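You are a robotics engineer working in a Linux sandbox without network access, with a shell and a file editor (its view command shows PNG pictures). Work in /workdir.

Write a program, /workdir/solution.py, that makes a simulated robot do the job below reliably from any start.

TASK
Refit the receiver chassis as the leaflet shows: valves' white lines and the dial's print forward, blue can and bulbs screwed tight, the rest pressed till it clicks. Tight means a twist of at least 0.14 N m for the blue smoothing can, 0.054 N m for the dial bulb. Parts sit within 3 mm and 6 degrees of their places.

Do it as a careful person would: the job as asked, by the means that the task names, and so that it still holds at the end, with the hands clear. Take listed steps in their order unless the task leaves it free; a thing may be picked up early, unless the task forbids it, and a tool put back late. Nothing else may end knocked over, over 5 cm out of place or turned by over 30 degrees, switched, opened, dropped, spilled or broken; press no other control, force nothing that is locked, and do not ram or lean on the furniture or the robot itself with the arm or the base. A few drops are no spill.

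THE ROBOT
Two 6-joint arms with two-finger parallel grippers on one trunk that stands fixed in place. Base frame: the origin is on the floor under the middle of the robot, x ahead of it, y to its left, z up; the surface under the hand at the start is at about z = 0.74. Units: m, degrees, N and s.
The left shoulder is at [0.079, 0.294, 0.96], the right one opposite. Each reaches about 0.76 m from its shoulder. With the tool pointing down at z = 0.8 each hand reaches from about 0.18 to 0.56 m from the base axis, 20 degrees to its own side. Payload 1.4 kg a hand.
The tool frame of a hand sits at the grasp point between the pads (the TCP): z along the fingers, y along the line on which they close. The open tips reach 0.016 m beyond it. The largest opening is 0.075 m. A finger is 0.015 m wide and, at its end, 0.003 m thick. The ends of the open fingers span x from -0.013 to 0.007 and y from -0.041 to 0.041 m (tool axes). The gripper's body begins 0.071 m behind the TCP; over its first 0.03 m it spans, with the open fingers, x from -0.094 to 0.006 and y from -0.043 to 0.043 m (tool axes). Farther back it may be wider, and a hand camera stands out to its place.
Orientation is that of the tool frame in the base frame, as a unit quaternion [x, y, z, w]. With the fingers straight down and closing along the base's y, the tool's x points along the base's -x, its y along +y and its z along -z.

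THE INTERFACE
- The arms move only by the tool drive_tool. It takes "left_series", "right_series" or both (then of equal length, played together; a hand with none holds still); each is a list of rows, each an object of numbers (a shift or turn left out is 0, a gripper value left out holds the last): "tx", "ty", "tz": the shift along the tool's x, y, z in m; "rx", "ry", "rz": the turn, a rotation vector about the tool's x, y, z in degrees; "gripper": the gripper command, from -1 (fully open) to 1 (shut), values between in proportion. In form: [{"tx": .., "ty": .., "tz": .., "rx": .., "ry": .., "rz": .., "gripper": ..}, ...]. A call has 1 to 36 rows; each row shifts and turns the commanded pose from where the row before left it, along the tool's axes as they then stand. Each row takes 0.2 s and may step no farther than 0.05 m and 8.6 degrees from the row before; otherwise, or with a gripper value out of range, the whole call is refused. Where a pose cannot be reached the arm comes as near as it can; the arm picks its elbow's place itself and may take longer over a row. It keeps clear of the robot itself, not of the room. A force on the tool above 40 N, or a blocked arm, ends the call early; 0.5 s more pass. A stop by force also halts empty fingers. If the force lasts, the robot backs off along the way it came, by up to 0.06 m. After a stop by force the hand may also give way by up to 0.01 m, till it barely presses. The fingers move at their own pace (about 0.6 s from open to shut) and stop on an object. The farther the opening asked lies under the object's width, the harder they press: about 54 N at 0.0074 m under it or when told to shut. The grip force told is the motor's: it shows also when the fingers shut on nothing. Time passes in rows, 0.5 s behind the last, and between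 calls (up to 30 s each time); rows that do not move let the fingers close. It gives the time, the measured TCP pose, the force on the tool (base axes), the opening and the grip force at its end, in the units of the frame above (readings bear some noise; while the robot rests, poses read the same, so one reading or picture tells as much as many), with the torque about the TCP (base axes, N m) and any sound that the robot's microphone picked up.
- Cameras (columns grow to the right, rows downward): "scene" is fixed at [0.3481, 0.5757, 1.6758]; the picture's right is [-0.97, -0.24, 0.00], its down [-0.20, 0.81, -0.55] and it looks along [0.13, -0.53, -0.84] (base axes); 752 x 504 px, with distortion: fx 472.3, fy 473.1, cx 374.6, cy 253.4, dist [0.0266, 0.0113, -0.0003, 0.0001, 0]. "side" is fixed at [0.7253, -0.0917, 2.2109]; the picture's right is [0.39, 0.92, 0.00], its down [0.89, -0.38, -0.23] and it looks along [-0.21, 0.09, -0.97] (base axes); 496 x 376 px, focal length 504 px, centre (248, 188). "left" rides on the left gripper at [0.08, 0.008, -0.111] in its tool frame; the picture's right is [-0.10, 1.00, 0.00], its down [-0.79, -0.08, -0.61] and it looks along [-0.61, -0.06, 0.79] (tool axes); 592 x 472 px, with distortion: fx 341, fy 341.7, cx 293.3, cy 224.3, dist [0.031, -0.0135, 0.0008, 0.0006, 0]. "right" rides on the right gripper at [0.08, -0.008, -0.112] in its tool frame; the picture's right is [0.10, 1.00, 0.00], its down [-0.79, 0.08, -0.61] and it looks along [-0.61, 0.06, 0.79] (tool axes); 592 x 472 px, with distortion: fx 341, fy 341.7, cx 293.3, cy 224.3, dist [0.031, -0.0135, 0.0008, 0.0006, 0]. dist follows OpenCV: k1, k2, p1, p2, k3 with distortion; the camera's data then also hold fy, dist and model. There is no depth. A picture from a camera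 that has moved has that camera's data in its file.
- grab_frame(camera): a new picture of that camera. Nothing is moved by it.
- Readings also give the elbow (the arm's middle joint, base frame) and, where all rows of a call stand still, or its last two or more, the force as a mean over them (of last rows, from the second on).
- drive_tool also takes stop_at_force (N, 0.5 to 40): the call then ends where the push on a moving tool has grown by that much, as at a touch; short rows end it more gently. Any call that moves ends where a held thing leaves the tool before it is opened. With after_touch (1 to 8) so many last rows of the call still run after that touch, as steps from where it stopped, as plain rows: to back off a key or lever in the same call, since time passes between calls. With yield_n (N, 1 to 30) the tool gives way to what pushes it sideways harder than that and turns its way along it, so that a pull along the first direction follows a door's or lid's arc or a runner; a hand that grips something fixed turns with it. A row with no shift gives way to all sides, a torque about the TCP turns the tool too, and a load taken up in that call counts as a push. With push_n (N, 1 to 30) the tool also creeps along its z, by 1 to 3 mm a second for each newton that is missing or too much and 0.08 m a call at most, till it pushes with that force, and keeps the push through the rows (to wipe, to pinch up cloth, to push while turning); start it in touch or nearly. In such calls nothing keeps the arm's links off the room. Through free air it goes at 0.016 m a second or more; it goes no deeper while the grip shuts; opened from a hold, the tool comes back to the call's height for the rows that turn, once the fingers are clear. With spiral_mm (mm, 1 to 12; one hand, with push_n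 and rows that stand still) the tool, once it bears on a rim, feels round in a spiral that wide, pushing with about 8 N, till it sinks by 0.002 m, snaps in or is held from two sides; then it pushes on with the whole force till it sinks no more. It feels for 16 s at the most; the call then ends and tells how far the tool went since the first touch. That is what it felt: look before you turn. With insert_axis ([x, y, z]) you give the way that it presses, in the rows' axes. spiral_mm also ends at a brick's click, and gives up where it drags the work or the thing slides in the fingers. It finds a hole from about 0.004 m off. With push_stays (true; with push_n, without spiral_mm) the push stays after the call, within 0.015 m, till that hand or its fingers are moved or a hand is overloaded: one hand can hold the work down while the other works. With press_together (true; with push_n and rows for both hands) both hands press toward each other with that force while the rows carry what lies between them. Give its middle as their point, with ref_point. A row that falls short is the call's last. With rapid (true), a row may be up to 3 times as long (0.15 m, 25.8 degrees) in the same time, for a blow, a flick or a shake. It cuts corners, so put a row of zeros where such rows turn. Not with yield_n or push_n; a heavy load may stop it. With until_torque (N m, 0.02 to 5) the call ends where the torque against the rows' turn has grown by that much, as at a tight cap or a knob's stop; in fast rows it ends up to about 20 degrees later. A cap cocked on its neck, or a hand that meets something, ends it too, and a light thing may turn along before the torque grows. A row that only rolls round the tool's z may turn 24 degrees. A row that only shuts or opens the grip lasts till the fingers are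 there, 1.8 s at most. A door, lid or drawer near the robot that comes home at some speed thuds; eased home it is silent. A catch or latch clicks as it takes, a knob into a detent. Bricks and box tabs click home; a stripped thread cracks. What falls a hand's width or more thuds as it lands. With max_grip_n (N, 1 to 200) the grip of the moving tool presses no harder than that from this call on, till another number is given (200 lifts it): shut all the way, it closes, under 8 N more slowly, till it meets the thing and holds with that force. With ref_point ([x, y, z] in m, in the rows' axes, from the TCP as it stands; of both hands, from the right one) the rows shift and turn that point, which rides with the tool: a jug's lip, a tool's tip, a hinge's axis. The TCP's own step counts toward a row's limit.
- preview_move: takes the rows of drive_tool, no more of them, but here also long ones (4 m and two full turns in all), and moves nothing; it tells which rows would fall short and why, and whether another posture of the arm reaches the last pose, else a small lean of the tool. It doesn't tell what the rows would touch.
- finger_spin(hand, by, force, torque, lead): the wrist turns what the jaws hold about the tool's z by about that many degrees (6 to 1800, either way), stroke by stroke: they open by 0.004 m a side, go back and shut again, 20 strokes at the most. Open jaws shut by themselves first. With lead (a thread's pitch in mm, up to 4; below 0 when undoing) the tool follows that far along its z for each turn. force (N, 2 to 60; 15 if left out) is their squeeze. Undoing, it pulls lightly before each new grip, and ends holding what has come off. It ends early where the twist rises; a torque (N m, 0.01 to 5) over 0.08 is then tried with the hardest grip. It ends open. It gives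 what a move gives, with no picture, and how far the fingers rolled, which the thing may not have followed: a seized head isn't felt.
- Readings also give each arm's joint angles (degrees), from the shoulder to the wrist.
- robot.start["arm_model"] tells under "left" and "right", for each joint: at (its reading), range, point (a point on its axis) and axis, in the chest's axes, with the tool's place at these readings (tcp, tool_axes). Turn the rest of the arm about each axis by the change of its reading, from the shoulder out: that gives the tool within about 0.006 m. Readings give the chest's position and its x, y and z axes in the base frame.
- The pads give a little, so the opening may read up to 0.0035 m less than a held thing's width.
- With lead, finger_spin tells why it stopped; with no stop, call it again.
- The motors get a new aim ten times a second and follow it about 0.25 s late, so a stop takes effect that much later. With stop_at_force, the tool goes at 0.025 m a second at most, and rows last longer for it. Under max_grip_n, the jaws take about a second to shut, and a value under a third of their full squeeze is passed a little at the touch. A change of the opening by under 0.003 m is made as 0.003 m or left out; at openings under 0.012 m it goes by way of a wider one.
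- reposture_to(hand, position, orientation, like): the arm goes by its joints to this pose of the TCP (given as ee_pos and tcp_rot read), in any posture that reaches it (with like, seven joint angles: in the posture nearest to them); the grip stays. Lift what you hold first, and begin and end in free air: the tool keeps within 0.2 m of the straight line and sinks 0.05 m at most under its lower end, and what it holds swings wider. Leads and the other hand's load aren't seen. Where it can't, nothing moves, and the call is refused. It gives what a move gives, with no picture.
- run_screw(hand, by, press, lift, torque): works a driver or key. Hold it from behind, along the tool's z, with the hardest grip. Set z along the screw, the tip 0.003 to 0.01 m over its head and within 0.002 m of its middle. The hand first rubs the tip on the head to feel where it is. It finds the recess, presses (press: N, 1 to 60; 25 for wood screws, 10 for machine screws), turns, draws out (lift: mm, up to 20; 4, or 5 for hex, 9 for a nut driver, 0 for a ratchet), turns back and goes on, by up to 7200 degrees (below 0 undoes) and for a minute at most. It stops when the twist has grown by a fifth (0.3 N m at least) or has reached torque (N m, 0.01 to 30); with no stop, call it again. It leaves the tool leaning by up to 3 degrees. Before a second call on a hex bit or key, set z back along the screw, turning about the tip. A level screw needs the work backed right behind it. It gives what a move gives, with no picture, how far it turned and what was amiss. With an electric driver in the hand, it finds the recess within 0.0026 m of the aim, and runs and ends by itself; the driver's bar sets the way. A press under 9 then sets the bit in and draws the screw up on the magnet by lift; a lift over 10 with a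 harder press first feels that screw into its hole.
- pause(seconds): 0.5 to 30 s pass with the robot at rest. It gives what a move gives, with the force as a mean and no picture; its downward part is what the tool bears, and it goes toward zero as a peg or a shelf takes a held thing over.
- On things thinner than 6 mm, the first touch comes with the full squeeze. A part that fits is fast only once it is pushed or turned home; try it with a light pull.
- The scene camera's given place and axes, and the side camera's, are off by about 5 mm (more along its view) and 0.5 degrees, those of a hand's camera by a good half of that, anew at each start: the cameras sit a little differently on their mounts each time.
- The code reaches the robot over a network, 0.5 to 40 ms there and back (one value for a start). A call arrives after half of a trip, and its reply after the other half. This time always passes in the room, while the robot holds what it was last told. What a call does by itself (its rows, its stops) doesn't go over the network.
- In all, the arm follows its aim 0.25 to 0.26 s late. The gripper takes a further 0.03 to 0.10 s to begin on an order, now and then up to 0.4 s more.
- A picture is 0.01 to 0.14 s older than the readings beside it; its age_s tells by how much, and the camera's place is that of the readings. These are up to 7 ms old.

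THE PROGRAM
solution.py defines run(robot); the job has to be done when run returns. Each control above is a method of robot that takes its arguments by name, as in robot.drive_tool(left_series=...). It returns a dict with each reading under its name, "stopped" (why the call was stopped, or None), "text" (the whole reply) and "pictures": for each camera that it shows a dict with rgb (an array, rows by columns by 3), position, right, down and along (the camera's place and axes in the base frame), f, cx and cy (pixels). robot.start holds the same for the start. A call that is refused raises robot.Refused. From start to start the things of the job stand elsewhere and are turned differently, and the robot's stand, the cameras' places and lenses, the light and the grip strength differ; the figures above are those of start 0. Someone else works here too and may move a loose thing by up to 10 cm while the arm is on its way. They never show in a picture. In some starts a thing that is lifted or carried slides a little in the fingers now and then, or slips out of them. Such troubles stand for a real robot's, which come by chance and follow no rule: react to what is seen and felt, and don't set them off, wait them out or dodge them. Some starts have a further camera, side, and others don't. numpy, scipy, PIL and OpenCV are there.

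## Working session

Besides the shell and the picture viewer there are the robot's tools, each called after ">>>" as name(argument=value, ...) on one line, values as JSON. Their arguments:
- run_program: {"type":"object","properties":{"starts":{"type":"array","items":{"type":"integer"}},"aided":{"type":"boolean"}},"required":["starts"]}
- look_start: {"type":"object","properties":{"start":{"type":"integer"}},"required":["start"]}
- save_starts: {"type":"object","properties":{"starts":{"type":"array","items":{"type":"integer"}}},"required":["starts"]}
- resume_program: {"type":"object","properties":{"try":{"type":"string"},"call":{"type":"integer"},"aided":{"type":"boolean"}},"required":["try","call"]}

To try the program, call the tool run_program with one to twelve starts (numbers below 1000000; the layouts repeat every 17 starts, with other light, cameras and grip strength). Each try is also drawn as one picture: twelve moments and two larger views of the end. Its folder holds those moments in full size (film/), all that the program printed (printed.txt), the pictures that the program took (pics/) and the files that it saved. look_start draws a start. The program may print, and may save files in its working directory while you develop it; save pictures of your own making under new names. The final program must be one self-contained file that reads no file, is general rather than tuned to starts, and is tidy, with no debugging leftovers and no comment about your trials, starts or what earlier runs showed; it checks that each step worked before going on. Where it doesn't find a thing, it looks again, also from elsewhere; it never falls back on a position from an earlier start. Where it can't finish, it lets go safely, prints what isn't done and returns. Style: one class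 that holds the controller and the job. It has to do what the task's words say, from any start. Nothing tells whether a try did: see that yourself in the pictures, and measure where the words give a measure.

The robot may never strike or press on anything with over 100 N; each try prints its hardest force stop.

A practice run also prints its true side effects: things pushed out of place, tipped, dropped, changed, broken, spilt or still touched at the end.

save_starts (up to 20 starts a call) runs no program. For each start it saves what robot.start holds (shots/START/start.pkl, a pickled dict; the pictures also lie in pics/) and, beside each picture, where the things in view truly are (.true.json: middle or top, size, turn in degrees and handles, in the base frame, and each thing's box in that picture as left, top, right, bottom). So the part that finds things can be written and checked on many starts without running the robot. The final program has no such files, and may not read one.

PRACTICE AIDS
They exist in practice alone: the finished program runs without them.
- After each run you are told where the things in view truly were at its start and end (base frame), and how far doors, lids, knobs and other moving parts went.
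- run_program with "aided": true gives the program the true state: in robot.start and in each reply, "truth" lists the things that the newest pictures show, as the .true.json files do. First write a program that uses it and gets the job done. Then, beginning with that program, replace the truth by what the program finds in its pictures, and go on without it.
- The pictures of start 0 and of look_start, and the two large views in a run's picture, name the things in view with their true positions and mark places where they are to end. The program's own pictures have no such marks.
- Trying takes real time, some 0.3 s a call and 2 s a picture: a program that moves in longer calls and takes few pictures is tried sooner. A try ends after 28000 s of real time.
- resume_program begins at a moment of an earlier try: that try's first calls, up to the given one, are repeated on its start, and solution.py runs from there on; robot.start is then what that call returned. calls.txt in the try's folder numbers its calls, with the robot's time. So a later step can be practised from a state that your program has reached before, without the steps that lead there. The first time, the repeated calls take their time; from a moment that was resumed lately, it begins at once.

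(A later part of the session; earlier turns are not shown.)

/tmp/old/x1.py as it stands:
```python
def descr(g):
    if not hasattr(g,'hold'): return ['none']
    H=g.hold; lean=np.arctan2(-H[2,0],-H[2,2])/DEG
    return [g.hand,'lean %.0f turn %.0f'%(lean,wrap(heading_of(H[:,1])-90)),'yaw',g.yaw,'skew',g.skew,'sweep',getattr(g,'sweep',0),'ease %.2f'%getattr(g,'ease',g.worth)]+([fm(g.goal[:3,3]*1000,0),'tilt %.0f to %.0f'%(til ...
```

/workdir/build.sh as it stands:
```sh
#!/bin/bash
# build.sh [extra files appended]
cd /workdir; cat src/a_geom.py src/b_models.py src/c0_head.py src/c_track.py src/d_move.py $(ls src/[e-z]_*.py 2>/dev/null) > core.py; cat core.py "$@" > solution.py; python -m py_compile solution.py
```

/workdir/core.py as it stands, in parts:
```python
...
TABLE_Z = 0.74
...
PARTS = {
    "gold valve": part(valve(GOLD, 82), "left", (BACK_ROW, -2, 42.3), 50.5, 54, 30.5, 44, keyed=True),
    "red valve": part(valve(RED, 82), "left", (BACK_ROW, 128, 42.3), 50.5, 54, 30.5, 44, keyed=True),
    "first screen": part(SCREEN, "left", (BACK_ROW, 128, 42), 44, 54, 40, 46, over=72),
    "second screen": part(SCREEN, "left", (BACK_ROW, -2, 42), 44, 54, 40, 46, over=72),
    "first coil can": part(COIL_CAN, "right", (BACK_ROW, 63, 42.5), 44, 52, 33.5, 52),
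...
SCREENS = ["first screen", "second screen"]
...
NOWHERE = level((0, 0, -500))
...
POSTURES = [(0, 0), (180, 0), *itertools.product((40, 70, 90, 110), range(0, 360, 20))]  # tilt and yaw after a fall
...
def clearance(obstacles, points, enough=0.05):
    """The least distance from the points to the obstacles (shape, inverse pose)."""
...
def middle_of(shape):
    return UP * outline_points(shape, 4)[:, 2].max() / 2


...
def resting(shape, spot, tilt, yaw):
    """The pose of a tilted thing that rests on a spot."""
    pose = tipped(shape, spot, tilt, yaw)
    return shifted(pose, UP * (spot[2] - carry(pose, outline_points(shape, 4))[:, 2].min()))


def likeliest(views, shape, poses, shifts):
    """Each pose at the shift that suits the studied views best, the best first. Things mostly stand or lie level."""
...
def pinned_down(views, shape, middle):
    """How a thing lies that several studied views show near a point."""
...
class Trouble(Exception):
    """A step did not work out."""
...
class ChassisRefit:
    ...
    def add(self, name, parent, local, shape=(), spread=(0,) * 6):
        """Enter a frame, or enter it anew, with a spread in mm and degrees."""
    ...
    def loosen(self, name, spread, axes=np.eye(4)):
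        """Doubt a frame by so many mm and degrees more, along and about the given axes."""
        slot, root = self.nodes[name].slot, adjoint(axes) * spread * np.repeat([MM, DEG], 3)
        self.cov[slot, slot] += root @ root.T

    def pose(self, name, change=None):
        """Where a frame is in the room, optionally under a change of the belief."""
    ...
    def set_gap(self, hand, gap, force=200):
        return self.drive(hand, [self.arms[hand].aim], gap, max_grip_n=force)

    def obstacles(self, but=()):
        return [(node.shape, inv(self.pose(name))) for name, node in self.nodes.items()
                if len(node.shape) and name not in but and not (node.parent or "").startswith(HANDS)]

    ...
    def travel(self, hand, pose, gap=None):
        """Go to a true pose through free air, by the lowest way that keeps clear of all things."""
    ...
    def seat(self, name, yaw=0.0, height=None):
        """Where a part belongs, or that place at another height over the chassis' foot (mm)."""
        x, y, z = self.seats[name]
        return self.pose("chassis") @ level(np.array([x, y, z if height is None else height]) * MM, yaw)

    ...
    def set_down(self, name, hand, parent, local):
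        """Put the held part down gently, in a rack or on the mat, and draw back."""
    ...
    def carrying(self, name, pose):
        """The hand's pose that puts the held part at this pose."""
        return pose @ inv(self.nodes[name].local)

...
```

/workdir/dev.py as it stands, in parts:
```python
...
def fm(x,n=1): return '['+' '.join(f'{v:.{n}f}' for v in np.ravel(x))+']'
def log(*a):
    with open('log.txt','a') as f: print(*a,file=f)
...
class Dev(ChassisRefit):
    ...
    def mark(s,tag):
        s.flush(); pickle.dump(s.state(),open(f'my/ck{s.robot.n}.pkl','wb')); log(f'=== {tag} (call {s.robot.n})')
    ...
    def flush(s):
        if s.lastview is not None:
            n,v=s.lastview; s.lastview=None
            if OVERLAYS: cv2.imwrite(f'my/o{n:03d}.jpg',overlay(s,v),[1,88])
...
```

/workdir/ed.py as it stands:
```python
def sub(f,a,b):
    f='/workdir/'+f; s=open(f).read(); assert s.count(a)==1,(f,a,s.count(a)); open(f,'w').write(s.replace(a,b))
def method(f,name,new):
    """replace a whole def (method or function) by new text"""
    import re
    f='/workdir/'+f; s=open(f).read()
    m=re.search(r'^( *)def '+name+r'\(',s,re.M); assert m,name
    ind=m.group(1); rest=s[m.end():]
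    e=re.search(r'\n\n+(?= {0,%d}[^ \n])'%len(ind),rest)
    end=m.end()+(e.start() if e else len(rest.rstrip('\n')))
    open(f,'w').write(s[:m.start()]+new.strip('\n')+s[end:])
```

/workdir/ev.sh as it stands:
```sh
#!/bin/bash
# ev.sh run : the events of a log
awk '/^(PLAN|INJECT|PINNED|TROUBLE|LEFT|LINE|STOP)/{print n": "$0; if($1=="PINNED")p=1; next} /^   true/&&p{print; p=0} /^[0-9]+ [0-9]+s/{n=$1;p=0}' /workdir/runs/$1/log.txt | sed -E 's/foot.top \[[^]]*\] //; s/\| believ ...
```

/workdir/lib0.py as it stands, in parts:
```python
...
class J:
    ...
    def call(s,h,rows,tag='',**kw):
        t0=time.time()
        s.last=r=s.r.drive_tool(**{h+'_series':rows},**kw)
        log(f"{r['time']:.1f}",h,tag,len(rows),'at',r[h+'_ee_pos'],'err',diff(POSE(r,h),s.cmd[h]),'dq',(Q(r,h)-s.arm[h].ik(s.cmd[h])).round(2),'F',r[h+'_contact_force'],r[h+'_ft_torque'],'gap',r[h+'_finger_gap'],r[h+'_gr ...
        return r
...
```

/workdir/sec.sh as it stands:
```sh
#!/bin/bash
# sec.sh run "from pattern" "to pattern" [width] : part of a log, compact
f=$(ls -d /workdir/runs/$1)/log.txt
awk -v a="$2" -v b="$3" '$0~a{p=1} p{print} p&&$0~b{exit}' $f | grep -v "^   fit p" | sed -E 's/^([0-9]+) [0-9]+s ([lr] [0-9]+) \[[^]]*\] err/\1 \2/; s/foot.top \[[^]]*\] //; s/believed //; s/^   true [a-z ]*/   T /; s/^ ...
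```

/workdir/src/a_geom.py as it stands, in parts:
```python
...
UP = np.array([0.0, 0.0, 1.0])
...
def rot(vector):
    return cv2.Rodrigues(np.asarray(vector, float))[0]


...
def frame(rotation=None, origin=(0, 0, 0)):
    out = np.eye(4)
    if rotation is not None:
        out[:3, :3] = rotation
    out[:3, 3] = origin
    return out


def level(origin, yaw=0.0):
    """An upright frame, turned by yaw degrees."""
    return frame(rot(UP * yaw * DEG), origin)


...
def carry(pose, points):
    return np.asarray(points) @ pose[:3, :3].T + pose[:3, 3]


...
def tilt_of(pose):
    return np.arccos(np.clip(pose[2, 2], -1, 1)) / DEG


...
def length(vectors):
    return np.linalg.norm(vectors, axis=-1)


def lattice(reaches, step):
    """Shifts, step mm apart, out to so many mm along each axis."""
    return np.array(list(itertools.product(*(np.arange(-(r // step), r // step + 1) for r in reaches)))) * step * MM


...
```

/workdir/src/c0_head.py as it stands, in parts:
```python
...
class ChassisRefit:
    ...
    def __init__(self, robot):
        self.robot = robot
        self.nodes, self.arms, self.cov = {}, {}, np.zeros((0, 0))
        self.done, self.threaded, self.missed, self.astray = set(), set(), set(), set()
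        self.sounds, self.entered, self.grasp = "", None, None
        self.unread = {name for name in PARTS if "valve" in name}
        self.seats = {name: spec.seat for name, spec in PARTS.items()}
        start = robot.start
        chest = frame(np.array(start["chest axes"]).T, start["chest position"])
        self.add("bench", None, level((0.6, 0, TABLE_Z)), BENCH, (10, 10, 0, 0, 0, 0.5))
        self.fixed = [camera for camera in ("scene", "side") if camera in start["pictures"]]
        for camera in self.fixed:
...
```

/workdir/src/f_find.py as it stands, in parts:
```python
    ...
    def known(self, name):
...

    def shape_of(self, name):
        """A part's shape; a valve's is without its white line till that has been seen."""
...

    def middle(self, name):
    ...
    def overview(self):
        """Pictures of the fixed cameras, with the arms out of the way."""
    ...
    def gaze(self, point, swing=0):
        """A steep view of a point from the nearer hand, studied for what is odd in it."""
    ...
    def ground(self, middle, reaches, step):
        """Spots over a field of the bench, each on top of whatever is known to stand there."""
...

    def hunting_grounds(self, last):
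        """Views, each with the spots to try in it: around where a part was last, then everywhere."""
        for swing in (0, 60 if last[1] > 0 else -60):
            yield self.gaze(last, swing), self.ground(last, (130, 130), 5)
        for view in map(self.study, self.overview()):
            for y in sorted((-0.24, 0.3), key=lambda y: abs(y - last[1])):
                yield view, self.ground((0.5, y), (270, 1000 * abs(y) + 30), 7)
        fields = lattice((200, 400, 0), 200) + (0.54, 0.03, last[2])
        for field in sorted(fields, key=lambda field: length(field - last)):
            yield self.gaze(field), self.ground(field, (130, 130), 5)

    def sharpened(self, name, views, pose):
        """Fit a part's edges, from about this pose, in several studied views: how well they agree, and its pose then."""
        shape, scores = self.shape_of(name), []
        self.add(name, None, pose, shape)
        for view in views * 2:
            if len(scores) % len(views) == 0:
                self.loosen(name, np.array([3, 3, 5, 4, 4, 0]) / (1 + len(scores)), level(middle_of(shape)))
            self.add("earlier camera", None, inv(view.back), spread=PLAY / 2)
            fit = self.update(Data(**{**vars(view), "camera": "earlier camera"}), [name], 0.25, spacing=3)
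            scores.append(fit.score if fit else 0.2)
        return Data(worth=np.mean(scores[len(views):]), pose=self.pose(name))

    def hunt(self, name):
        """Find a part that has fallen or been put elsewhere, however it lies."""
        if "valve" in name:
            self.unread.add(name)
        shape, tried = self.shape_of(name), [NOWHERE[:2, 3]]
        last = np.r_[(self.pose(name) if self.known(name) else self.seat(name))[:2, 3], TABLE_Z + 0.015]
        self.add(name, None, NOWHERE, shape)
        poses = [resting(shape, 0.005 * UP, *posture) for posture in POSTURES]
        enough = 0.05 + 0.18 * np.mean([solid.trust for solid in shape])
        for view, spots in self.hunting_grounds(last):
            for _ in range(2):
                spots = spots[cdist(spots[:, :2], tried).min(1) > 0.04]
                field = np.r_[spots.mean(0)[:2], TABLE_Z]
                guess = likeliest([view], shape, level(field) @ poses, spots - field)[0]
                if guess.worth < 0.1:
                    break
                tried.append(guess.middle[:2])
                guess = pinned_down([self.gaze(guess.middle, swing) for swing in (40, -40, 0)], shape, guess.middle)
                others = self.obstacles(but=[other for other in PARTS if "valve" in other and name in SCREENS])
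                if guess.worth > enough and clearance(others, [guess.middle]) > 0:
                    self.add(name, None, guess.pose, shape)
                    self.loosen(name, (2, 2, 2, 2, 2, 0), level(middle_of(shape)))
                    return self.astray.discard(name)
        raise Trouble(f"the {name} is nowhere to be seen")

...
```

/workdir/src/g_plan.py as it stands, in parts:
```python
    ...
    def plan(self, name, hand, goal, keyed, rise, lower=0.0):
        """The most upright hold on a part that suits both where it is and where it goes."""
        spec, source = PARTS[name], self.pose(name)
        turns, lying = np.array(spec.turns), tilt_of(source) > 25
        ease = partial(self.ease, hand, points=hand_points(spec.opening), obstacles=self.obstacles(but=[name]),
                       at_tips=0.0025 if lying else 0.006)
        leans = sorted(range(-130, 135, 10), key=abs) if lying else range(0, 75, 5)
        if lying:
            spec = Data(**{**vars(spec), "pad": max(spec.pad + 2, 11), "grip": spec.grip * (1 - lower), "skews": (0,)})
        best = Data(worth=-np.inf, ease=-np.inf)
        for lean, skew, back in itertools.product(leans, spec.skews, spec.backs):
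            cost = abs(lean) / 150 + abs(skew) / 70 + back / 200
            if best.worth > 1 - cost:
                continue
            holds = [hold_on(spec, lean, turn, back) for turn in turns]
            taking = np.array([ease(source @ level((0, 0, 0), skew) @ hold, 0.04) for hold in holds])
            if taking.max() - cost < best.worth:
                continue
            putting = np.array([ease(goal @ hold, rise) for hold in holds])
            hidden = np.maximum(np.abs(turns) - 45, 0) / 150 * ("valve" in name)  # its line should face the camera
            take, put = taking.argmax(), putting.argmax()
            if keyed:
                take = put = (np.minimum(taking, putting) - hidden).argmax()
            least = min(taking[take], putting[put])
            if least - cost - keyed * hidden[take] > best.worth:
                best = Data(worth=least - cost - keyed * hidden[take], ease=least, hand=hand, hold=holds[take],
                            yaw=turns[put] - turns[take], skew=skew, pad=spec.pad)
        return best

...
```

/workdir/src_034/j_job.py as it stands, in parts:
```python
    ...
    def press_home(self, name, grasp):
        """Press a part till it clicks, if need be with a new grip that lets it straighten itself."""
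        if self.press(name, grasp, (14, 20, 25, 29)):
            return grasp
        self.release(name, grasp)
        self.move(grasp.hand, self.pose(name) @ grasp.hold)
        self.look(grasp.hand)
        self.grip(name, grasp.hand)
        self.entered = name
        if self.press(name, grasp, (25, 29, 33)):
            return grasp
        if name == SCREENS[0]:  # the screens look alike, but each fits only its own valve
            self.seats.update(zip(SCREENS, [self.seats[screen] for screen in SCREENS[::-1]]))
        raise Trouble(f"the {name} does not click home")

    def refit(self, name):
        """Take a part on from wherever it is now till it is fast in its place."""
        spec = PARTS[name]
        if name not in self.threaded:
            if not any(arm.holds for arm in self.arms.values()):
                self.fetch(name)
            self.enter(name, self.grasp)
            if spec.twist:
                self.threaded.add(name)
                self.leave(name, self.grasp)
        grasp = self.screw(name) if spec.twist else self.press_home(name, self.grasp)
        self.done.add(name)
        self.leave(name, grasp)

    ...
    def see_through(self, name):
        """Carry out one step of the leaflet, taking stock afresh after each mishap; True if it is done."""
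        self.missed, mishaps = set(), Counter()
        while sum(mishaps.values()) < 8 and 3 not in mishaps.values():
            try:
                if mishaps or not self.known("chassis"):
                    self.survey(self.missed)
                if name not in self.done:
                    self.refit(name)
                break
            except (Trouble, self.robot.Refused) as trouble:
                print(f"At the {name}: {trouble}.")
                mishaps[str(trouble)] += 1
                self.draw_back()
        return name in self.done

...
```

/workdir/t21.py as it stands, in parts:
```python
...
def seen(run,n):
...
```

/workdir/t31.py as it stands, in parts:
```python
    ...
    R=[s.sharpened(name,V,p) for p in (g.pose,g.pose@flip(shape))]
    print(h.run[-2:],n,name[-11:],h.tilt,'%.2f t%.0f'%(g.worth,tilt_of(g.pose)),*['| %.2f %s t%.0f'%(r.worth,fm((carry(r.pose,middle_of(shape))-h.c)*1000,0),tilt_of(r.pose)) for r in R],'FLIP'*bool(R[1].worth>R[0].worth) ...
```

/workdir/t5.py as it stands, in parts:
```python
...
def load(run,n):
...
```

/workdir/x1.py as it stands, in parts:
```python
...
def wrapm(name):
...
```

```bash
cd /workdir && python - <<'E'
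from ed import *
f='src/f_find.py'
method(f,'hunting_grounds','''
    def hunting_grounds(self, last):
        """Views, each with the spots to try in it and the likeness that is worth a closer
        look: first around where a part was last, then everywhere."""
        for swing in (0, 60 if last[1] > 0 else -60):
            yield self.gaze(last, swing), self.ground(last, (130, 130), 5), 0.16
        for view in map(self.study, self.overview()):
            for y in sorted((-0.24, 0.3), key=lambda y: abs(y - last[1])):
                yield view, self.ground((0.5, y), (280, 1000 * abs(y) + 30), 7), 0.25
        fields = lattice((200, 400, 0), 200) + (0.54, 0.03, last[2])
        for field in sorted(fields, key=lambda field: length(field - last)):
            yield self.gaze(field), self.ground(field, (130, 130), 6), 0.25

    def sightings(self, shape, last):
        """Points at which a stray part seems to be: plain ones at once, faint ones when all has been seen."""
        poses = [resting(shape, 0.005 * UP, *posture) for posture in POSTURES]
        tried, faint = [NOWHERE[:2, 3]], []
        for view, spots, plain in self.hunting_grounds(last):
            for _ in range(2):
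                spots = spots[cdist(spots[:, :2], tried).min(1) > 0.04]
                field = np.r_[spots.mean(0)[:2], TABLE_Z]
                guess = likeliest([view], shape, level(field) @ poses, spots - field)[0]
                if guess.worth < plain:
                    faint.append(guess)
                    break
                tried.append(guess.middle[:2])
                yield guess.middle
        for guess in sorted(faint, key=lambda guess: -guess.worth)[:8]:
            if length(guess.middle[:2] - tried).min() > 0.03:
                tried.append(guess.middle[:2])
                yield guess.middle
''')
sub(f,'''        return Data(worth=np.mean(scores[len(views):]), pose=self.pose(name))''','''        pose = self.pose(name)
        return Data(pose=pose, edges=np.mean(scores[len(views):]),
                    worth=likeliest(views, shape, [pose], lattice((1, 1, 1), 1))[0].worth)''')
sub(f,'"""Fit a part\'s edges, from about this pose, in several studied views: how well they agree, and its pose then."""','"""Fit a part\'s edges in several studied views: its pose then, and how well its edges and its looks agree."""')
method(f,'hunt','''
    def hunt(self, name):
        """Find a part that has fallen or been put elsewhere, however it lies and whichever end is which."""
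        if "valve" in name:
            self.unread.add(name)
        shape = self.shape_of(name)
        last = np.r_[(self.pose(name) if self.known(name) else self.seat(name))[:2, 3], TABLE_Z + 0.015]
        ends = [np.eye(4), frame(rot((0, np.pi, 0)), 2 * middle_of(shape))]
        enough = 0.05 + 0.16 * np.mean([solid.trust for solid in shape])
        self.add(name, None, NOWHERE, shape)
        for point in self.sightings(shape, last):
            views = [self.gaze(point, swing) for swing in (40, -40, 0)]
            guess = pinned_down(views, shape, point)
            others = self.obstacles(but=[other for other in PARTS if "valve" in other and name in SCREENS])
            if guess.worth > 0.7 * enough and clearance(others, [guess.middle]) > 0:
                best = max((self.sharpened(name, views, guess.pose @ end) for end in ends),
                           key=lambda found: found.edges + found.worth)
                if guess.worth + best.edges / 3 > enough + 0.12:
                    self.add(name, None, best.pose, shape)
                    self.loosen(name, (2, 2, 2, 2, 2, 0), level(middle_of(shape)))
                    return self.astray.discard(name)
                self.add(name, None, NOWHERE, shape)
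        raise Trouble(f"the {name} is nowhere to be seen")
''')
sub('t31.py',"'| %.2f %s t%.0f'%(r.worth,fm((carry(r.pose,middle_of(shape))-h.c)*1000,0),tilt_of(r.pose)) for r in R],'FLIP'*bool(R[1].worth>R[0].worth)","'| %.2f+%.2f d%.0f'%(r.edges,r.worth,length(carry(r.pose,middle_of(shape))-h.c)*1000) for r in R],'m %.2f'%(R[0].worth+R[0].edges-R[1].worth-R[1].edges)")
E
./build.sh src/zz_run.txt; ./sec.sh 037_start42 "lean -80" "TROUBLE" 150; (timeout 560 python t31.py 0 > /tmp/a 2>&1 & timeout 560 python t31.py 1 > /tmp/b 2>&1; wait; cat /tmp/a /tmp/b | wc -l;  cat /tmp/a /tmp/b | awk '$NF<0.16 || $(NF-9)<0.3' | sort -k4)
```

```text
PLAN second coil can changing right lean -80 turn 165 yaw -345 skew 0 sweep 0 ease .41 [344 -27 757] tilt 90 to -136
178 r 10 z849.2 [-1.0 1.1 -2.5 .1 .2 -.2] F [2 -1 1] [.01 .02 .01] gap 47.0 .1  
 p179r second coil can .44 in hand [25.6 -20.3 84.1]
180 r 13 z771.2 [-.3 .4 -.2 .2 .0 -.2] F [2 1 1] [-.03 .03 .01] gap 47.0 .0  
 p181r second coil can .36 in hand [15.4 -.9 9.2]
182 r 7 z766.7 [-1.3 .7 -2.8 .2 .1 0] F [4 -2 1] [.05 -.02 .00] gap 47.0 .1  
 p183r second coil can .35 in hand [12.2 .5 5.5]
184 r 7 z771.7 [-.1 .6 .8 .3 .0 -.2] F [1 -0 -0] [.05 .02 .03] gap 47.0 .1  
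 p185r second coil can .36 in hand [15.1 -.8 10.1]
186 r 7 z768.5 [-.4 1.1 -.7 .2 .2 -.1] F [2 -0 -1] [-.01 .00 .05] gap 47.0 .0  
 p187r second coil can .37 in hand [13.5 .2 7.6]
188 r 1 z768.4 [-.3 .7 -.7 .2 .2 -.1] F [3 -1 0] [.01 .05 .00] gap 32.2 54.9  
189 r 12 z793.9 [-1.9 .8 -2.9 -.1 .2 .2] F [-2 1 -1] [-.04 .00 -.01] gap 32.2 54.8  
 p190r off [-71.7 -290.7] h 42.7 tilt 90.1 ch .49 held .49
 T [570 -344 782] yaw 172 tilt 90 | [563.4 -344.1 782.7] yaw -79 tilt 90.1 
=== set_down second coil can (call 190)
STOP stops so far: 2 stopped in row 26 (right hand): the held thing left the tool; the commanded pose is now the measured one
192 r 31 z809.5 [-.2 1.7 -.5 .3 .1 .5] F [-0 0 0] [.02 .02 .01] gap .0 40.0  
TROUBLE <run_path>.Trouble: the second coil can is not in the fingers
48
18 2917 first bulb 19 0.24 t24 | 0.60+0.22 d6 | 0.32+-0.11 d6 m 0.61
18 2855 first bulb 19 0.24 t27 | 0.66+0.23 d7 | 0.39+-0.05 d12 m 0.55
18 2748 first bulb 25 0.24 t31 | 0.62+0.22 d6 | 0.47+-0.02 d11 m 0.39
15 182 cond screen 0 -0.01 t93 | 0.35+-0.01 d48 | 0.29+-0.10 d47 m 0.15
16 104 irst screen 90 0.79 t93 | 0.61+0.80 d5 | 0.62+0.71 d4 m 0.08
16 132 cond screen 90 0.89 t90 | 0.78+0.89 d6 | 0.77+0.83 d6 m 0.07
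19 129 irst screen 90 0.96 t90 | 0.84+0.99 d2 | 0.85+0.83 d2 m 0.15
18 1903 glass valve 107 0.25 t108 | 0.60+0.20 d6 | 0.33+0.03 d6 m 0.44
18 1875 glass valve 107 0.28 t107 | 0.62+0.28 d4 | 0.32+0.02 d6 m 0.55
```

```bash
cd /workdir && python - <<'E'
from ed import *
f='src/j_job.py'
sub(f,'''        if name == SCREENS[0]:  # the screens look alike, but each fits only its own valve
''','''        self.astray.add(name)  # it may be the wrong way up
        if name == SCREENS[0]:  # the screens look alike, but each fits only its own valve
''')
sub(f,'''        if name not in self.threaded:
''','''        self.threaded -= self.astray
        if name not in self.threaded:
''')
sub('src/g_plan.py','sorted(range(-130, 135, 10), key=abs)','sorted(range(-150, 155, 10), key=abs)')
E
grep -n "SCREENS\[0\]" src/*.py | cut -c1-80; grep -c "screen does not click" runs/*/printed.txt | grep -v ":0"; grep -A2 "LEFT first screen" runs/034_start19/log.txt | cut -c1-120
cat > xcan.py <<'E'

import random
CANS=['first coil can','second coil can','blue can']; DROP=CANS*3; HOME={}
@wrapm('enter')
def _(s,call,n,g):
    if n not in DROP: return call()
    DROP.remove(n); h=g.hand; u=random.choice([0,0,.15,.3]); p=HOME[n]*(1-u)+u*s.seat(n)[:3,3]; p[2]=.746+random.uniform(.085,.115)
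    s.travel(h,s.carrying(n,frame(s.seat(n,g.yaw)[:3,:3],p))); log('INJECT',n,fm(s.pose(n)[:3,3]*1000,0))
    s.set_gap(h,PARTS[n].opening); s.set_gap(h,0); log('NOT DROPPED')
@wrapm('draw_back')
def _(s,call):
    log('TROUBLE',traceback.format_exc().strip().split('\n')[-1]); s.mark('draw_back'); return call()
@wrapm('fetch')
def _(s,call,n):
    HOME.setdefault(n,s.pose(n)[:3,3]); s.cur=n; s.mark('fetch '+n); return call()
def run(robot):
    s=Dev(robot); random.seed(int(robot.start['left_ee_pos'][0]*1e4))
    try:
        for n in CANS:
            if not (s.see_through(n) or n not in DROP and n in s.astray and s.see_through(n)):
                print('FAILED',n)
                for h,a in s.arms.items():
                    if a.holds: s.set_down(a.holds,h,s.grasp.rack,s.grasp.origin)
    except Exception: log(traceback.format_exc()); print(traceback.format_exc()[-400:])
    s.flush()
_print=print
def print(*a):
    if 'not in the fingers' not in a[0]: _print(*a)
E
./build.sh dev.py x1.py xcan.py
```

```text
src/j_job.py:33:        if name == SCREENS[0]:  # the screens look alike, but ea
runs/018_start8/printed.txt:1
runs/021_start1/printed.txt:1
runs/025_start7/printed.txt:1
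LEFT first screen snap
SEAT first screen [0.0 -0.0 -0.1 0.1 -0.0 0.0]
   true first screen [590 128 813] foot/top [0.782, 0.844] yaw 242.0 tilt 0 | believed [591.5 127.8 812.9] yaw 62.7 tilt
```

```bash
cd /workdir && python - <<'E'
from ed import *
f='src/j_job.py'
sub(f,'''        self.astray.add(name)  # it may be the wrong way up
''','''        self.astray |= self.hunted & {name}  # it may be the wrong way up
''')
sub(f,'< 8 and 3 not in','< 10 and 4 not in')
sub('src/c0_head.py','self.missed, self.astray = set(), set(), set(), set()','self.missed, self.astray, self.hunted = set(), set(), set(), set(), set()')
sub('src/f_find.py','''        self.add(name, None, NOWHERE, shape)
        for point''','''        self.add(name, None, NOWHERE, shape)
        self.hunted.add(name)
        for point''')
E
./build.sh dev.py x1.py xcan.py
```

```text
(no output)
```

>>> run_program(starts=[54,56], aided=true)

```text
start 54: the program crashed; ended at 3 s after 1 calls; force stops 0; side effects: none; picture: runs/038_start54/film.png
truly, at the start (base frame, m): receiver chassis middle [0.606, -0.011, 0.784], turned -93.0 degrees; black dial glass middle [0.502, -0.393, 0.774], turned -169.0 degrees; red valve middle [0.507, 0.234, 0.787], turned -70.0 degrees; gold valve middle [0.443, 0.24, 0.787], turned -130.0 degrees; grey valve middle [0.513, 0.3, 0.783], turned -85.0 degrees; glass valve middle [0.577, 0.294, 0.792], turned -110.0 degrees; black valve middle [0.571, 0.228, 0.789], turned -55.0 degrees; cream tuning drum middle [0.449, 0.305, 0.758], turned -95.0 degrees; copper coil can middle [0.58, -0.236, 0.779], turned -90.0 degrees; silver valve screen middle [0.518, 0.414, 0.771], turned -98.0 degrees; copper coil can middle [0.58, -0.302, 0.779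], turned -90.0 degrees; silver valve screen middle [0.626, 0.411, 0.771], turned -108.0 degrees; blue smoothing can middle [0.516, -0.302, 0.781], turned -90.0 degrees; green voltage plug middle [0.516, -0.236, 0.758], turned -90.0 degrees; dial bulb middle [0.452, -0.236, 0.761], turned -90.0 degrees; dial bulb middle [0.452, -0.302, 0.761], turned -90.0 degrees
truly, at the end (base frame, m): receiver chassis middle [0.606, -0.011, 0.784], turned -93.0 degrees; black dial glass middle [0.502, -0.393, 0.774], turned -169.0 degrees; red valve middle [0.507, 0.234, 0.787], turned -70.0 degrees; gold valve middle [0.443, 0.24, 0.787], turned -130.0 degrees; grey valve middle [0.513, 0.3, 0.783], turned -85.0 degrees; glass valve middle [0.577, 0.294, 0.792], turned -110.0 degrees; black valve middle [0.571, 0.228, 0.789], turned -55.0 degrees; cream tuning drum middle [0.449, 0.305, 0.758], turned -95.0 degrees; copper coil can middle [0.58, -0.236, 0.779], turned -90.0 degrees; silver valve screen middle [0.518, 0.414, 0.771], turned -98.0 degrees; copper coil can middle [0.58, -0.302, 0.779], turned -90.0 degrees; silver valve screen middle [0.626, 0.411, 0.771], turned -108.0 degrees; blue smoothing can middle [0.516, -0.302, 0.781], turned -90.0 degrees; green voltage plug middle [0.516, -0.236, 0.758], turned -90.0 degrees; dial bulb middle [0.452, -0.236, 0.761], turned -90.0 degrees; dial bulb middle [0.452, -0.302, 0.761], turned -90.0 degrees
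ecent call last):
  File "solution.py", line 1993, in run
    if not (s.see_through(n) or n not in DROP and n in s.astray and s.see_through(n)):
            ~~~~~~~~~~~~~^^^
  File "solution.py", line 1809, in see_through
    self.survey(self.missed)
    ~~~~~~~~~~~^^^^^^^^^^^^^
  File "solution.py", line 1290, in survey
    views, first_time = self.overview(), not any(map(self.known, SCREENS))
                        ~~~~~~~~~~~~~^^
  File "solution.py", line 1284, in overview
    self.park(hand)
    ~~~~~~~~~^^^^^^
  File "solution.py", line 1121, in park
    self.travel(hand, rest)
    ~~~~~~~~~~~^^^^^^^^^^^^
  File "solution.py", line 1116, in travel
    self.settle(hand, [goal], gap, aims[:-1])
    ~~~~~~~~~~~^^^^^^^^^^^^^^^^^^^^^^^^^^^^^^
  File "solution.py", line 1062, in settle
    if not self.drive(hand, [*before, *shaken(arm, aims)], gap):
           ~~~~~~~~~~^^^^^^^^^^^^^^^^^^^^^^^^^^^^^^^^^^^^^^^^^^
  File "solution.py", line 1883, in drive
    s.logdrive(h,aims)
    ~~~~~~~~~~^^^^^^^^
  File "solution.py", line 1887, in logdrive
    log(f"{s.robot.n} {r['time']:.0f}s",h[0],len(aims),fm(a.read[:3,3]*1000),'err','z%.1f'%(a.read[2,3]*1000),diff(a.read,aims[-1]),'F',fm(r[h+'_contact_force'],0),fm(r[h+'_ft_torque'],2),'gap',round(a.gap*1000,1),r[h+'_gripper_force'],r['stopped'] or '',ex or '')
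    ~~~^^^^^^^^^^^^^^^^^^^^^^^^^^^^^^^^^^^^^^^^^^^^^^^^^^^^^^^^^^^^^^^^^^^^^^^^^^^^^^^^^^^^^^^^^^^^^^^^^^^^^^^^^^^^^^^^^^^^^^^^^^^^^^^^^^^^^^^^^^^^^^^^^^^^^^^^^^^^^^^^^^^^^^^^^^^^^^^^^^^^^^^^^^^^^^^^^^^^^^^^^^^^^^^^^^^^^^^^^^^^^^^^^^^^^^^^^^^^^^^^^^^^^^^^^^^^^^^^^
  File "solution.py", line 1834, in log
    with open('log.txt','a') as f: print(*a,file=f)
                                   ~~~~~^^^^^^^^^^^
TypeError: print() got an unexpected keyword argument 'file'

During handling of the above exception, another exception occurred:

Traceback (most recent call last):
  File "solution.py", line 1997, in run
    except Exception: log(traceback.format_exc()); print(traceback.format_exc()[-400:])
                      ~~~^^^^^^^^^^^^^^^^^^^^^^^^
  File "solution.py", line 1834, in log
    with open('log.txt','a') as f: print(*a,file=f)
                                   ~~~~~^^^^^^^^^^^
TypeError: print() got an unexpected keyword argument 'file'

start 56: the program crashed; ended at 3 s after 1 calls; force stops 0; side effects: none; picture: runs/038_start56/film.png
truly, at the start (base frame, m): receiver chassis middle [0.525, -0.005, 0.784], turned -90.0 degrees; black dial glass middle [0.596, -0.382, 0.774], turned -158.0 degrees; red valve middle [0.512, 0.222, 0.787], turned -69.0 degrees; gold valve middle [0.448, 0.227, 0.787], turned -129.0 degrees; grey valve middle [0.517, 0.288, 0.783], turned -84.0 degrees; glass valve middle [0.58, 0.284, 0.792], turned -109.0 degrees; black valve middle [0.576, 0.218, 0.789], turned -54.0 degrees; cream tuning drum middle [0.453, 0.293, 0.758], turned -94.0 degrees; copper coil can middle [0.59, -0.232, 0.779], turned -95.0 degrees; silver valve screen middle [0.487, 0.378, 0.771], turned -105.0 degrees; copper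 coil can middle [0.584, -0.298, 0.779], turned -95.0 degrees; silver valve screen middle [0.616, 0.41, 0.771], turned -118.0 degrees; blue smoothing can middle [0.52, -0.292, 0.781], turned -95.0 degrees; green voltage plug middle [0.526, -0.226, 0.758], turned -95.0 degrees; dial bulb middle [0.462, -0.221, 0.761], turned -95.0 degrees; dial bulb middle [0.457, -0.287, 0.761], turned -95.0 degrees
truly, at the end (base frame, m): receiver chassis middle [0.525, -0.005, 0.784], turned -90.0 degrees; black dial glass middle [0.596, -0.382, 0.774], turned -158.0 degrees; red valve middle [0.512, 0.222, 0.787], turned -69.0 degrees; gold valve middle [0.448, 0.227, 0.787], turned -129.0 degrees; grey valve middle [0.517, 0.288, 0.783], turned -84.0 degrees; glass valve middle [0.58, 0.284, 0.792], turned -109.0 degrees; black valve middle [0.576, 0.218, 0.789], turned -54.0 degrees; cream tuning drum middle [0.453, 0.293, 0.758], turned -94.0 degrees; copper coil can middle [0.59, -0.232, 0.779], turned -95.0 degrees; silver valve screen middle [0.487, 0.378, 0.771], turned -105.0 degrees; copper coil can middle [0.584, -0.298, 0.779], turned -95.0 degrees; silver valve screen middle [0.616, 0.41, 0.771], turned -118.0 degrees; blue smoothing can middle [0.52, -0.292, 0.781], turned -95.0 degrees; green voltage plug middle [0.526, -0.226, 0.758], turned -95.0 degrees; dial bulb middle [0.462, -0.221, 0.761], turned -95.0 degrees; dial bulb middle [0.457, -0.287, 0.761], turned -95.0 degrees
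ecent call last):
  File "solution.py", line 1993, in run
    if not (s.see_through(n) or n not in DROP and n in s.astray and s.see_through(n)):
            ~~~~~~~~~~~~~^^^
  File "solution.py", line 1809, in see_through
    self.survey(self.missed)
    ~~~~~~~~~~~^^^^^^^^^^^^^
  File "solution.py", line 1290, in survey
    views, first_time = self.overview(), not any(map(self.known, SCREENS))
                        ~~~~~~~~~~~~~^^
  File "solution.py", line 1284, in overview
    self.park(hand)
    ~~~~~~~~~^^^^^^
  File "solution.py", line 1121, in park
    self.travel(hand, rest)
    ~~~~~~~~~~~^^^^^^^^^^^^
  File "solution.py", line 1116, in travel
    self.settle(hand, [goal], gap, aims[:-1])
    ~~~~~~~~~~~^^^^^^^^^^^^^^^^^^^^^^^^^^^^^^
  File "solution.py", line 1062, in settle
    if not self.drive(hand, [*before, *shaken(arm, aims)], gap):
           ~~~~~~~~~~^^^^^^^^^^^^^^^^^^^^^^^^^^^^^^^^^^^^^^^^^^
  File "solution.py", line 1883, in drive
    s.logdrive(h,aims)
    ~~~~~~~~~~^^^^^^^^
  File "solution.py", line 1887, in logdrive
    log(f"{s.robot.n} {r['time']:.0f}s",h[0],len(aims),fm(a.read[:3,3]*1000),'err','z%.1f'%(a.read[2,3]*1000),diff(a.read,aims[-1]),'F',fm(r[h+'_contact_force'],0),fm(r[h+'_ft_torque'],2),'gap',round(a.gap*1000,1),r[h+'_gripper_force'],r['stopped'] or '',ex or '')
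    ~~~^^^^^^^^^^^^^^^^^^^^^^^^^^^^^^^^^^^^^^^^^^^^^^^^^^^^^^^^^^^^^^^^^^^^^^^^^^^^^^^^^^^^^^^^^^^^^^^^^^^^^^^^^^^^^^^^^^^^^^^^^^^^^^^^^^^^^^^^^^^^^^^^^^^^^^^^^^^^^^^^^^^^^^^^^^^^^^^^^^^^^^^^^^^^^^^^^^^^^^^^^^^^^^^^^^^^^^^^^^^^^^^^^^^^^^^^^^^^^^^^^^^^^^^^^^^^^^^^^
  File "solution.py", line 1834, in log
    with open('log.txt','a') as f: print(*a,file=f)
                                   ~~~~~^^^^^^^^^^^
TypeError: print() got an unexpected keyword argument 'file'

During handling of the above exception, another exception occurred:

Traceback (most recent call last):
  File "solution.py", line 1997, in run
    except Exception: log(traceback.format_exc()); print(traceback.format_exc()[-400:])
                      ~~~^^^^^^^^^^^^^^^^^^^^^^^^
  File "solution.py", line 1834, in log
    with open('log.txt','a') as f: print(*a,file=f)
                                   ~~~~~^^^^^^^^^^^
TypeError: print() got an unexpected keyword argument 'file'
```

```bash
cd /workdir && python - <<'E'
from ed import *
sub('xcan.py','''def print(*a):
    if 'not in the fingers' not in a[0]: _print(*a)''','''def print(*a,**k):
    if k or 'At the' not in a[0]: _print(*a,**k)''')
E
./build.sh dev.py x1.py xcan.py
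```

```text
(no output)
```

>>> run_program(starts=[54,56], aided=true)

```text
start 54: the program ran to its end; ended at 1267 s after 479 calls; force stops 0; side effects: none; picture: runs/039_start54/film.png
truly, at the start (base frame, m): receiver chassis middle [0.606, -0.011, 0.784], turned -93.0 degrees; black dial glass middle [0.502, -0.393, 0.774], turned -169.0 degrees; red valve middle [0.507, 0.234, 0.787], turned -70.0 degrees; gold valve middle [0.443, 0.24, 0.787], turned -130.0 degrees; grey valve middle [0.513, 0.3, 0.783], turned -85.0 degrees; glass valve middle [0.577, 0.294, 0.792], turned -110.0 degrees; black valve middle [0.571, 0.228, 0.789], turned -55.0 degrees; cream tuning drum middle [0.449, 0.305, 0.758], turned -95.0 degrees; copper coil can middle [0.58, -0.236, 0.779], turned -90.0 degrees; silver valve screen middle [0.518, 0.414, 0.771], turned -98.0 degrees; copper coil can middle [0.58, -0.302, 0.779], turned -90.0 degrees; silver valve screen middle [0.626, 0.411, 0.771], turned -108.0 degrees; blue smoothing can middle [0.516, -0.302, 0.781], turned -90.0 degrees; green voltage plug middle [0.516, -0.236, 0.758], turned -90.0 degrees; dial bulb middle [0.452, -0.236, 0.761], turned -90.0 degrees; dial bulb middle [0.452, -0.302, 0.761], turned -90.0 degrees
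truly, at the end (base frame, m): receiver chassis middle [0.606, -0.011, 0.784], turned -93.0 degrees; black dial glass middle [0.502, -0.393, 0.774], turned -169.0 degrees; red valve middle [0.507, 0.234, 0.787], turned -70.0 degrees; gold valve middle [0.443, 0.24, 0.787], turned -130.0 degrees; grey valve middle [0.513, 0.3, 0.783], turned -85.0 degrees; glass valve middle [0.577, 0.294, 0.792], turned -110.0 degrees; black valve middle [0.571, 0.228, 0.789], turned -55.0 degrees; cream tuning drum middle [0.449, 0.305, 0.758], turned -95.0 degrees; copper coil can middle [0.677, 0.049, 0.816], turned 132.0 degrees; silver valve screen middle [0.518, 0.414, 0.771], turned -98.0 degrees; copper coil can middle [0.671, -0.081, 0.816], turned 35.0 degrees; silver valve screen middle [0.626, 0.411, 0.771], turned -108.0 degrees; blue smoothing can middle [0.6, -0.141, 0.818], turned -45.0 degrees; green voltage plug middle [0.512, -0.234, 0.758], turned -90.0 degrees; dial bulb middle [0.448, -0.235, 0.761], turned -90.0 degrees; dial bulb middle [0.441, -0.303, 0.762], turned -100.0 degrees

start 56: the program ran to its end; ended at 1813 s after 526 calls; force stops 0; side effects: rc lamp0 on the floor; picture: runs/039_start56/film.png
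truly, at the start (base frame, m): receiver chassis middle [0.525, -0.005, 0.784], turned -90.0 degrees; black dial glass middle [0.596, -0.382, 0.774], turned -158.0 degrees; red valve middle [0.512, 0.222, 0.787], turned -69.0 degrees; gold valve middle [0.448, 0.227, 0.787], turned -129.0 degrees; grey valve middle [0.517, 0.288, 0.783], turned -84.0 degrees; glass valve middle [0.58, 0.284, 0.792], turned -109.0 degrees; black valve middle [0.576, 0.218, 0.789], turned -54.0 degrees; cream tuning drum middle [0.453, 0.293, 0.758], turned -94.0 degrees; copper coil can middle [0.59, -0.232, 0.779], turned -95.0 degrees; silver valve screen middle [0.487, 0.378, 0.771], turned -105.0 degrees; copper coil can middle [0.584, -0.298, 0.779], turned -95.0 degrees; silver valve screen middle [0.616, 0.41, 0.771], turned -118.0 degrees; blue smoothing can middle [0.52, -0.292, 0.781], turned -95.0 degrees; green voltage plug middle [0.526, -0.226, 0.758], turned -95.0 degrees; dial bulb middle [0.462, -0.221, 0.761], turned -95.0 degrees; dial bulb middle [0.457, -0.287, 0.761], turned -95.0 degrees
truly, at the end (base frame, m): receiver chassis middle [0.525, -0.005, 0.784], turned -90.0 degrees; black dial glass middle [0.602, -0.401, 0.774], turned -171.0 degrees; red valve middle [0.512, 0.222, 0.787], turned -69.0 degrees; gold valve middle [0.448, 0.227, 0.787], turned -129.0 degrees; grey valve middle [0.517, 0.288, 0.783], turned -84.0 degrees; glass valve middle [0.58, 0.284, 0.792], turned -109.0 degrees; black valve middle [0.576, 0.218, 0.789], turned -54.0 degrees; cream tuning drum middle [0.453, 0.293, 0.758], turned -94.0 degrees; copper coil can middle [0.558, -0.219, 0.757], turned -92.0 degrees; silver valve screen middle [0.487, 0.378, 0.771], turned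 -105.0 degrees; copper coil can middle [0.672, -0.213, 0.757], turned 28.0 degrees; silver valve screen middle [0.616, 0.41, 0.771], turned -118.0 degrees; blue smoothing can middle [0.526, -0.135, 0.818], turned 34.0 degrees; green voltage plug middle [0.542, -0.282, 0.765], turned 40.0 degrees; dial bulb middle [0.519, -0.409, 0.746], turned 0.0 degrees; coil stand middle [0.525, -0.301, 0.747], turned -91.0 degrees
FAILED first coil can
FAILED second coil can
```

```bash
cd /workdir; cat > ev2.sh <<'E'
#!/bin/bash
./ev.sh $1 200 | sed -E 's/(first|second) coil can/C/g; s/blue can/B/g; s/<run_path>\. //; s/ yaw -?[0-9.]+//g; s/PINNED \[[^]]*\]/PIN/; s/^[0-9]+: (PLAN|PIN)/\1/; s/PLAN . //; s/right //; s/ lies where.*/ CANNOT/; s/^ +//' | grep -v "is not in the fingers" | cut -c1-100 | tr '\n' ';' | sed -E 's/;([0-9]+: INJECT)/\n\1/g'; echo
E
chmod +x ev2.sh; ./ev2.sh 039_start54; echo; ./ev2.sh 039_start56
```

```text
14: LINE black valve False -5.2 [35.0];14: LINE grey valve True 4.8 [5.0];14: LINE red valve True 20.8 [20.0];14: LINE gold valve True -41.2 [-40.0];14: LINE glass valve False -5.2 [-20.0];fitting lean 65 turn -30 ease 0.58
30: INJECT C [583 -234 854];PIN 0.77 [586 -234 779] t0/0;T [580 -235 779] tilt 0 ;fitting lean 65 turn -30 ease 0.58
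56: INJECT C [585 -233 833];PIN 0.76 [585 -234 779] t0/0;T [580 -235 779] tilt 0 ;fitting lean 65 turn -30 ease 0.58
80: INJECT C [583 -233 853];PIN 0.76 [585 -235 779] t0/0;T [579 -236 779] tilt 0 ;fitting lean 65 turn -30 ease 0.58;117: LEFT C snap;fitting lean 50 turn 0 ease 1.00
126: INJECT C [583 -300 861];PIN 0.74 [584 -300 778] t0/0;T [579 -301 779] tilt 0 ;fitting lean 50 turn 0 ease 1.00
149: INJECT C [584 -301 844];PIN 0.72 [583 -300 778] t0/0;T [576 -301 779] tilt 0 ;fitting lean 50 turn 0 ease 1.00
172: INJECT C [611 -235 849];PIN 0.44 [677 -247 758] t90/-11;T [672 -248 757] tilt 90 ;fitting lean 110 turn 75 ease -0.60;changing lean 130 turn 15 ease 0.98 [296 -73 757] tilt 90 to 44;PIN 0.63 [322 -47 758] t90/44;T [317 -47 757] tilt 90 ;fitting lean 80 turn 8 ease 0.39;233: LEFT C snap;fitting lean 30 turn 0 ease 1.00
244: INJECT B [531 -277 833];PIN 0.71 [530 -278 791] t0/0;T [526 -279 789] tilt 0 ;fitting lean 30 turn 0 ease 1.00
275: INJECT B [518 -303 835];PIN 0.69 [467 -292 770] t87/111;T [461 -292 770] tilt 90 ;fitting lean -40 turn -172 ease 0.87
300: INJECT B [511 -300 838];PIN 0.72 [568 -286 771] t87/32;T [562 -288 770] tilt 90 ;fitting lean 90 turn -22 ease -0.07;changing lean 100 turn -15 ease 0.97 [295 -74 756] tilt 90 to 44;PIN 0.64 [319 -48 758] t90/42;T [313 -48 756] tilt 90 ;fitting lean 80 turn 15 ease 1.00;347: TROUBLE B is not where it was;PIN 0.65 [319 -47 757] t88/44;T [313 -48 756] tilt 90 ;fitting lean 80 turn 15 ease 1.00;367: TROUBLE B is not where it was;PIN 0.63 [319 -47 756] t88/44;T [313 -48 756] tilt 90 ;fitting lean 80 turn 15 ease 1.00;402: LEFT B ;turning lean 35 turn 68 skew 0 sweep 97.5 ease 0.51;478: LEFT B ;

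14: LINE gold valve True -40.2 [-39.0];14: LINE grey valve True 5.8 [6.0];14: LINE glass valve False -4.2 [-19.0];14: LINE red valve True 21.8 [21.0];14: LINE black valve False -4.2 [36.0];fitting lean 45 turn 15 ease 1.00
28: INJECT C [583 -231 835];PIN 0.51 [550 -185 758] t90/178;T [556 -185 758] tilt 87 ;fitting left lean 20 turn 165 ease -0.56;43: TROUBLE C CANNOT;fitting left lean 20 turn 165 ease -0.56;48: TROUBLE C CANNOT;fitting left lean 20 turn 165 ease -0.55;48: TROUBLE C CANNOT;fitting left lean 20 turn 165 ease -0.55;48: TROUBLE C CANNOT;fitting lean 30 turn 8 ease 1.00
68: INJECT C [578 -297 851];PIN 0.69 [576 -297 779] t0/0;T [583 -298 779] tilt 0 ;fitting lean 30 turn 0 ease 1.00
91: INJECT C [580 -229 834];PIN 0.59 [552 -221 758] t90/180;T [559 -220 757] tilt 90 ;fitting left lean -50 turn -158 ease -0.51;110: TROUBLE C CANNOT;fitting left lean -50 turn -158 ease -0.51;115: TROUBLE C CANNOT;fitting left lean -50 turn -158 ease -0.51;115: TROUBLE C CANNOT;fitting left lean -50 turn -158 ease -0.51;115: TROUBLE C CANNOT;fitting lean 10 turn 0 ease 1.00;128: TROUBLE B is not where it was;PIN 0.65 [508 -324 768] t90/153;T [514 -323 770] tilt 90 ;fitting lean -60 turn -180 ease 0.89;146: TROUBLE C is not where it was;fitting lean -50 turn -172 ease 0.89
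166: INJECT B [514 -331 844];PIN 0.32 [666 -282 757] t90/-58;T [673 -281 756] tilt 90 ;fitting lean 90 turn 52 ease -0.20;changing lean -110 turn -165 ease 0.34 [345 -26 756] tilt 90 to -136;194: TROUBLE B is not where it was;PIN 0.31 [666 -282 758] t90/-57;T [673 -281 756] tilt 90 ;fitting lean 90 turn 38 ease -0.14;changing lean -110 turn -165 ease 0.39 [345 -26 756] tilt 90 to -136;216: TROUBLE B is not where it was;PIN 0.32 [665 -282 757] t90/-57;T [673 -281 756] tilt 90 ;fitting lean 90 turn 38 ease -0.14;changing lean -110 turn -165 ease 0.42 [345 -26 756] tilt 90 to -136;PIN 0.66 [319 -50 757] t87/-136;T [326 -49 756] tilt 90 ;fitting lean -40 turn -172 ease 0.90;270: STOP stops so far: 1 stopped in row 29 (hand): the arm was blocked (forearm on something outsid;273: TROUBLE arm was stopped on its way
282: INJECT B [529 -279 854];PIN 0.71 [459 -330 770] t86/-135;PIN 0.02 [803 603 756] t90/-160;PIN 0.69 [460 -330 769] t90/-133;PIN -0.20 [673 569 838] t68/-126;PIN 0.06 [552 119 756] t84/-172;PIN 0.06 [752 -124 795] t85/-60;PIN 0.06 [778 -247 814] t0/0;PIN -0.21 [452 293 743] t90/24;380: TROUBLE B is nowhere to be seen;PIN 0.66 [460 -330 770] t90/-135;PIN -0.04 [726 104 766] t93/-40;PIN 0.60 [461 -330 769] t90/-133;T [467 -329 770] tilt 90 ;fitting lean -70 turn -172 ease 0.69;471: LEFT B ;turning lean 10 turn 105 skew 0 sweep 172.5 ease 0.73;525: LEFT B ;
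```

```bash
cd /workdir && grep -n "TROUBLE.*not where" runs/039_start54/log.txt runs/039_start56/log.txt | cut -d: -f1,2 | while IFS=: read f l; do sed -n "$((l-7)),$((l-1))p" $f | grep -E "^ +p[0-9]|many" | sed -E 's/^ +//' | cut -c1-90 | tr '\n' ';'; echo; done; grep -B4 -A1 "STOP.*forearm" runs/039_start56/log.txt | cut -c1-200
cat > t33.py <<'E'
# t33.py run : when things truly moved
import sys,glob,pickle,numpy as np
last={}
for p in sorted(glob.glob(f'runs/{sys.argv[1]}/my/p*.pkl'),key=lambda p:int(p.split('/')[-1][1:-4])):
    for t in pickle.load(open(p,'rb'))['truth']:
        if 'can' in t['name']: continue
        L=last.setdefault(t['name'],[]); c=np.array(t['centre'])
        if not any(np.linalg.norm(c-o)<.004 for o in L):
            if int(p.split('/')[-1][1:-4])>20: print(p.split('/')[-1][:-4],t['name'],(c*1000).astype(int),t['tilt'],end='; ')
            L.append(c)
E
python t33.py 039_start56
```

```text
fit p348 many 0.32 n=187 blue can:0.32;fit p348 many 0.33 n=189 blue can:0.32;fit p350 many 0.33 n=189 blue can:0.32;fit p350 many 0.33 n=187 blue can:0.33;p350r blue can 0.00 in hand [-4.9 -0.4 9.7];
fit p368 many 0.35 n=188 blue can:0.34;fit p368 many 0.35 n=185 blue can:0.34;fit p370 many 0.34 n=188 blue can:0.34;fit p370 many 0.35 n=188 blue can:0.34;p370r blue can 0.00 in hand [-4.3 0.8 10.8];
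fit p129 many 0.44 n=969 blue can:0.10 first bulb:0.05 voltage plug:0.02 first coil can:0.;fit p129 many 0.44 n=970 blue can:0.10 first bulb:0.04 voltage plug:0.02 first coil can:0.;p129r blue can 0.10 in hand [5.3 -0.7 49.5];
fit p147 many 0.49 n=940 chassis:0.33 second bulb:0.12 voltage plug:0.03 first coil can:0.;p147r blue can 0.54 in hand [32.8 -0.4 73.6];
p193r blue can 0.20 in hand [-4.4 2.4 12.2];fit p195 many 0.42 n=496 blue can:0.20;fit p195 many 0.41 n=499 blue can:0.19;p195r blue can 0.19 in hand [-4.9 0.6 12.7];
p215r blue can 0.23 in hand [-2.8 3.4 12.4];fit p217 many 0.41 n=485 blue can:0.20;fit p217 many 0.42 n=487 blue can:0.20;p217r blue can 0.20 in hand [-3.2 1.2 11.6];
   fit p271 blue can 0.63 n=142 
   fit p271 blue can 0.63 n=143 
      p271r off [-175.9 107.9] h 41.4 tilt 89.8 ch 0.61 held 0.63
   true blue can [325 -51 781] foot/top [0.763, 0.799] yaw 44.0 tilt 89 | believed [317.9 -52.1 781.5] yaw -154.0 tilt 89.8 
STOP stops so far: 1 stopped in row 29 (right hand): the arm was blocked (forearm on something outside); the commanded pose is now the measured one
273 890s r 35 [522.8 -294.8 917.3] err z917.3 [-0.5 48.8 8.8 -2.4 -1.0 7.4] F [-2 1 -1] [0.04 0.02 -0.03] gap 30.7 54.9  
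p098 black dial glass [ 600 -400  774] 0; p098 green voltage plug [ 544 -285  765] 90; p098 dial bulb [ 453 -314  761] 83; p098 dial bulb [ 519 -409  746] 81; p288 dial bulb [-152 -398    6] 81; p291 coil stand [ 525 -301  747] 0; p303 valve stand [514 255 748] 0; p314 slotted block [ 601 -401  749] 0; p323 chassis leaflet [783 -62 873] 0; p339 steel thumb nut [560 778 848] 0; p353 midget back cover [560 850 848] 0; 
```

```bash
cd /workdir && python - <<'E'
import cv2,numpy as np
r=lambda p:cv2.imread(p)[200:700,140:780]
cv2.imwrite('v/a.png',np.hstack([r('runs/039_start54/my/o350.jpg'),r('runs/039_start56/my/o195.jpg')]))
E
```

```text
(no output)
```

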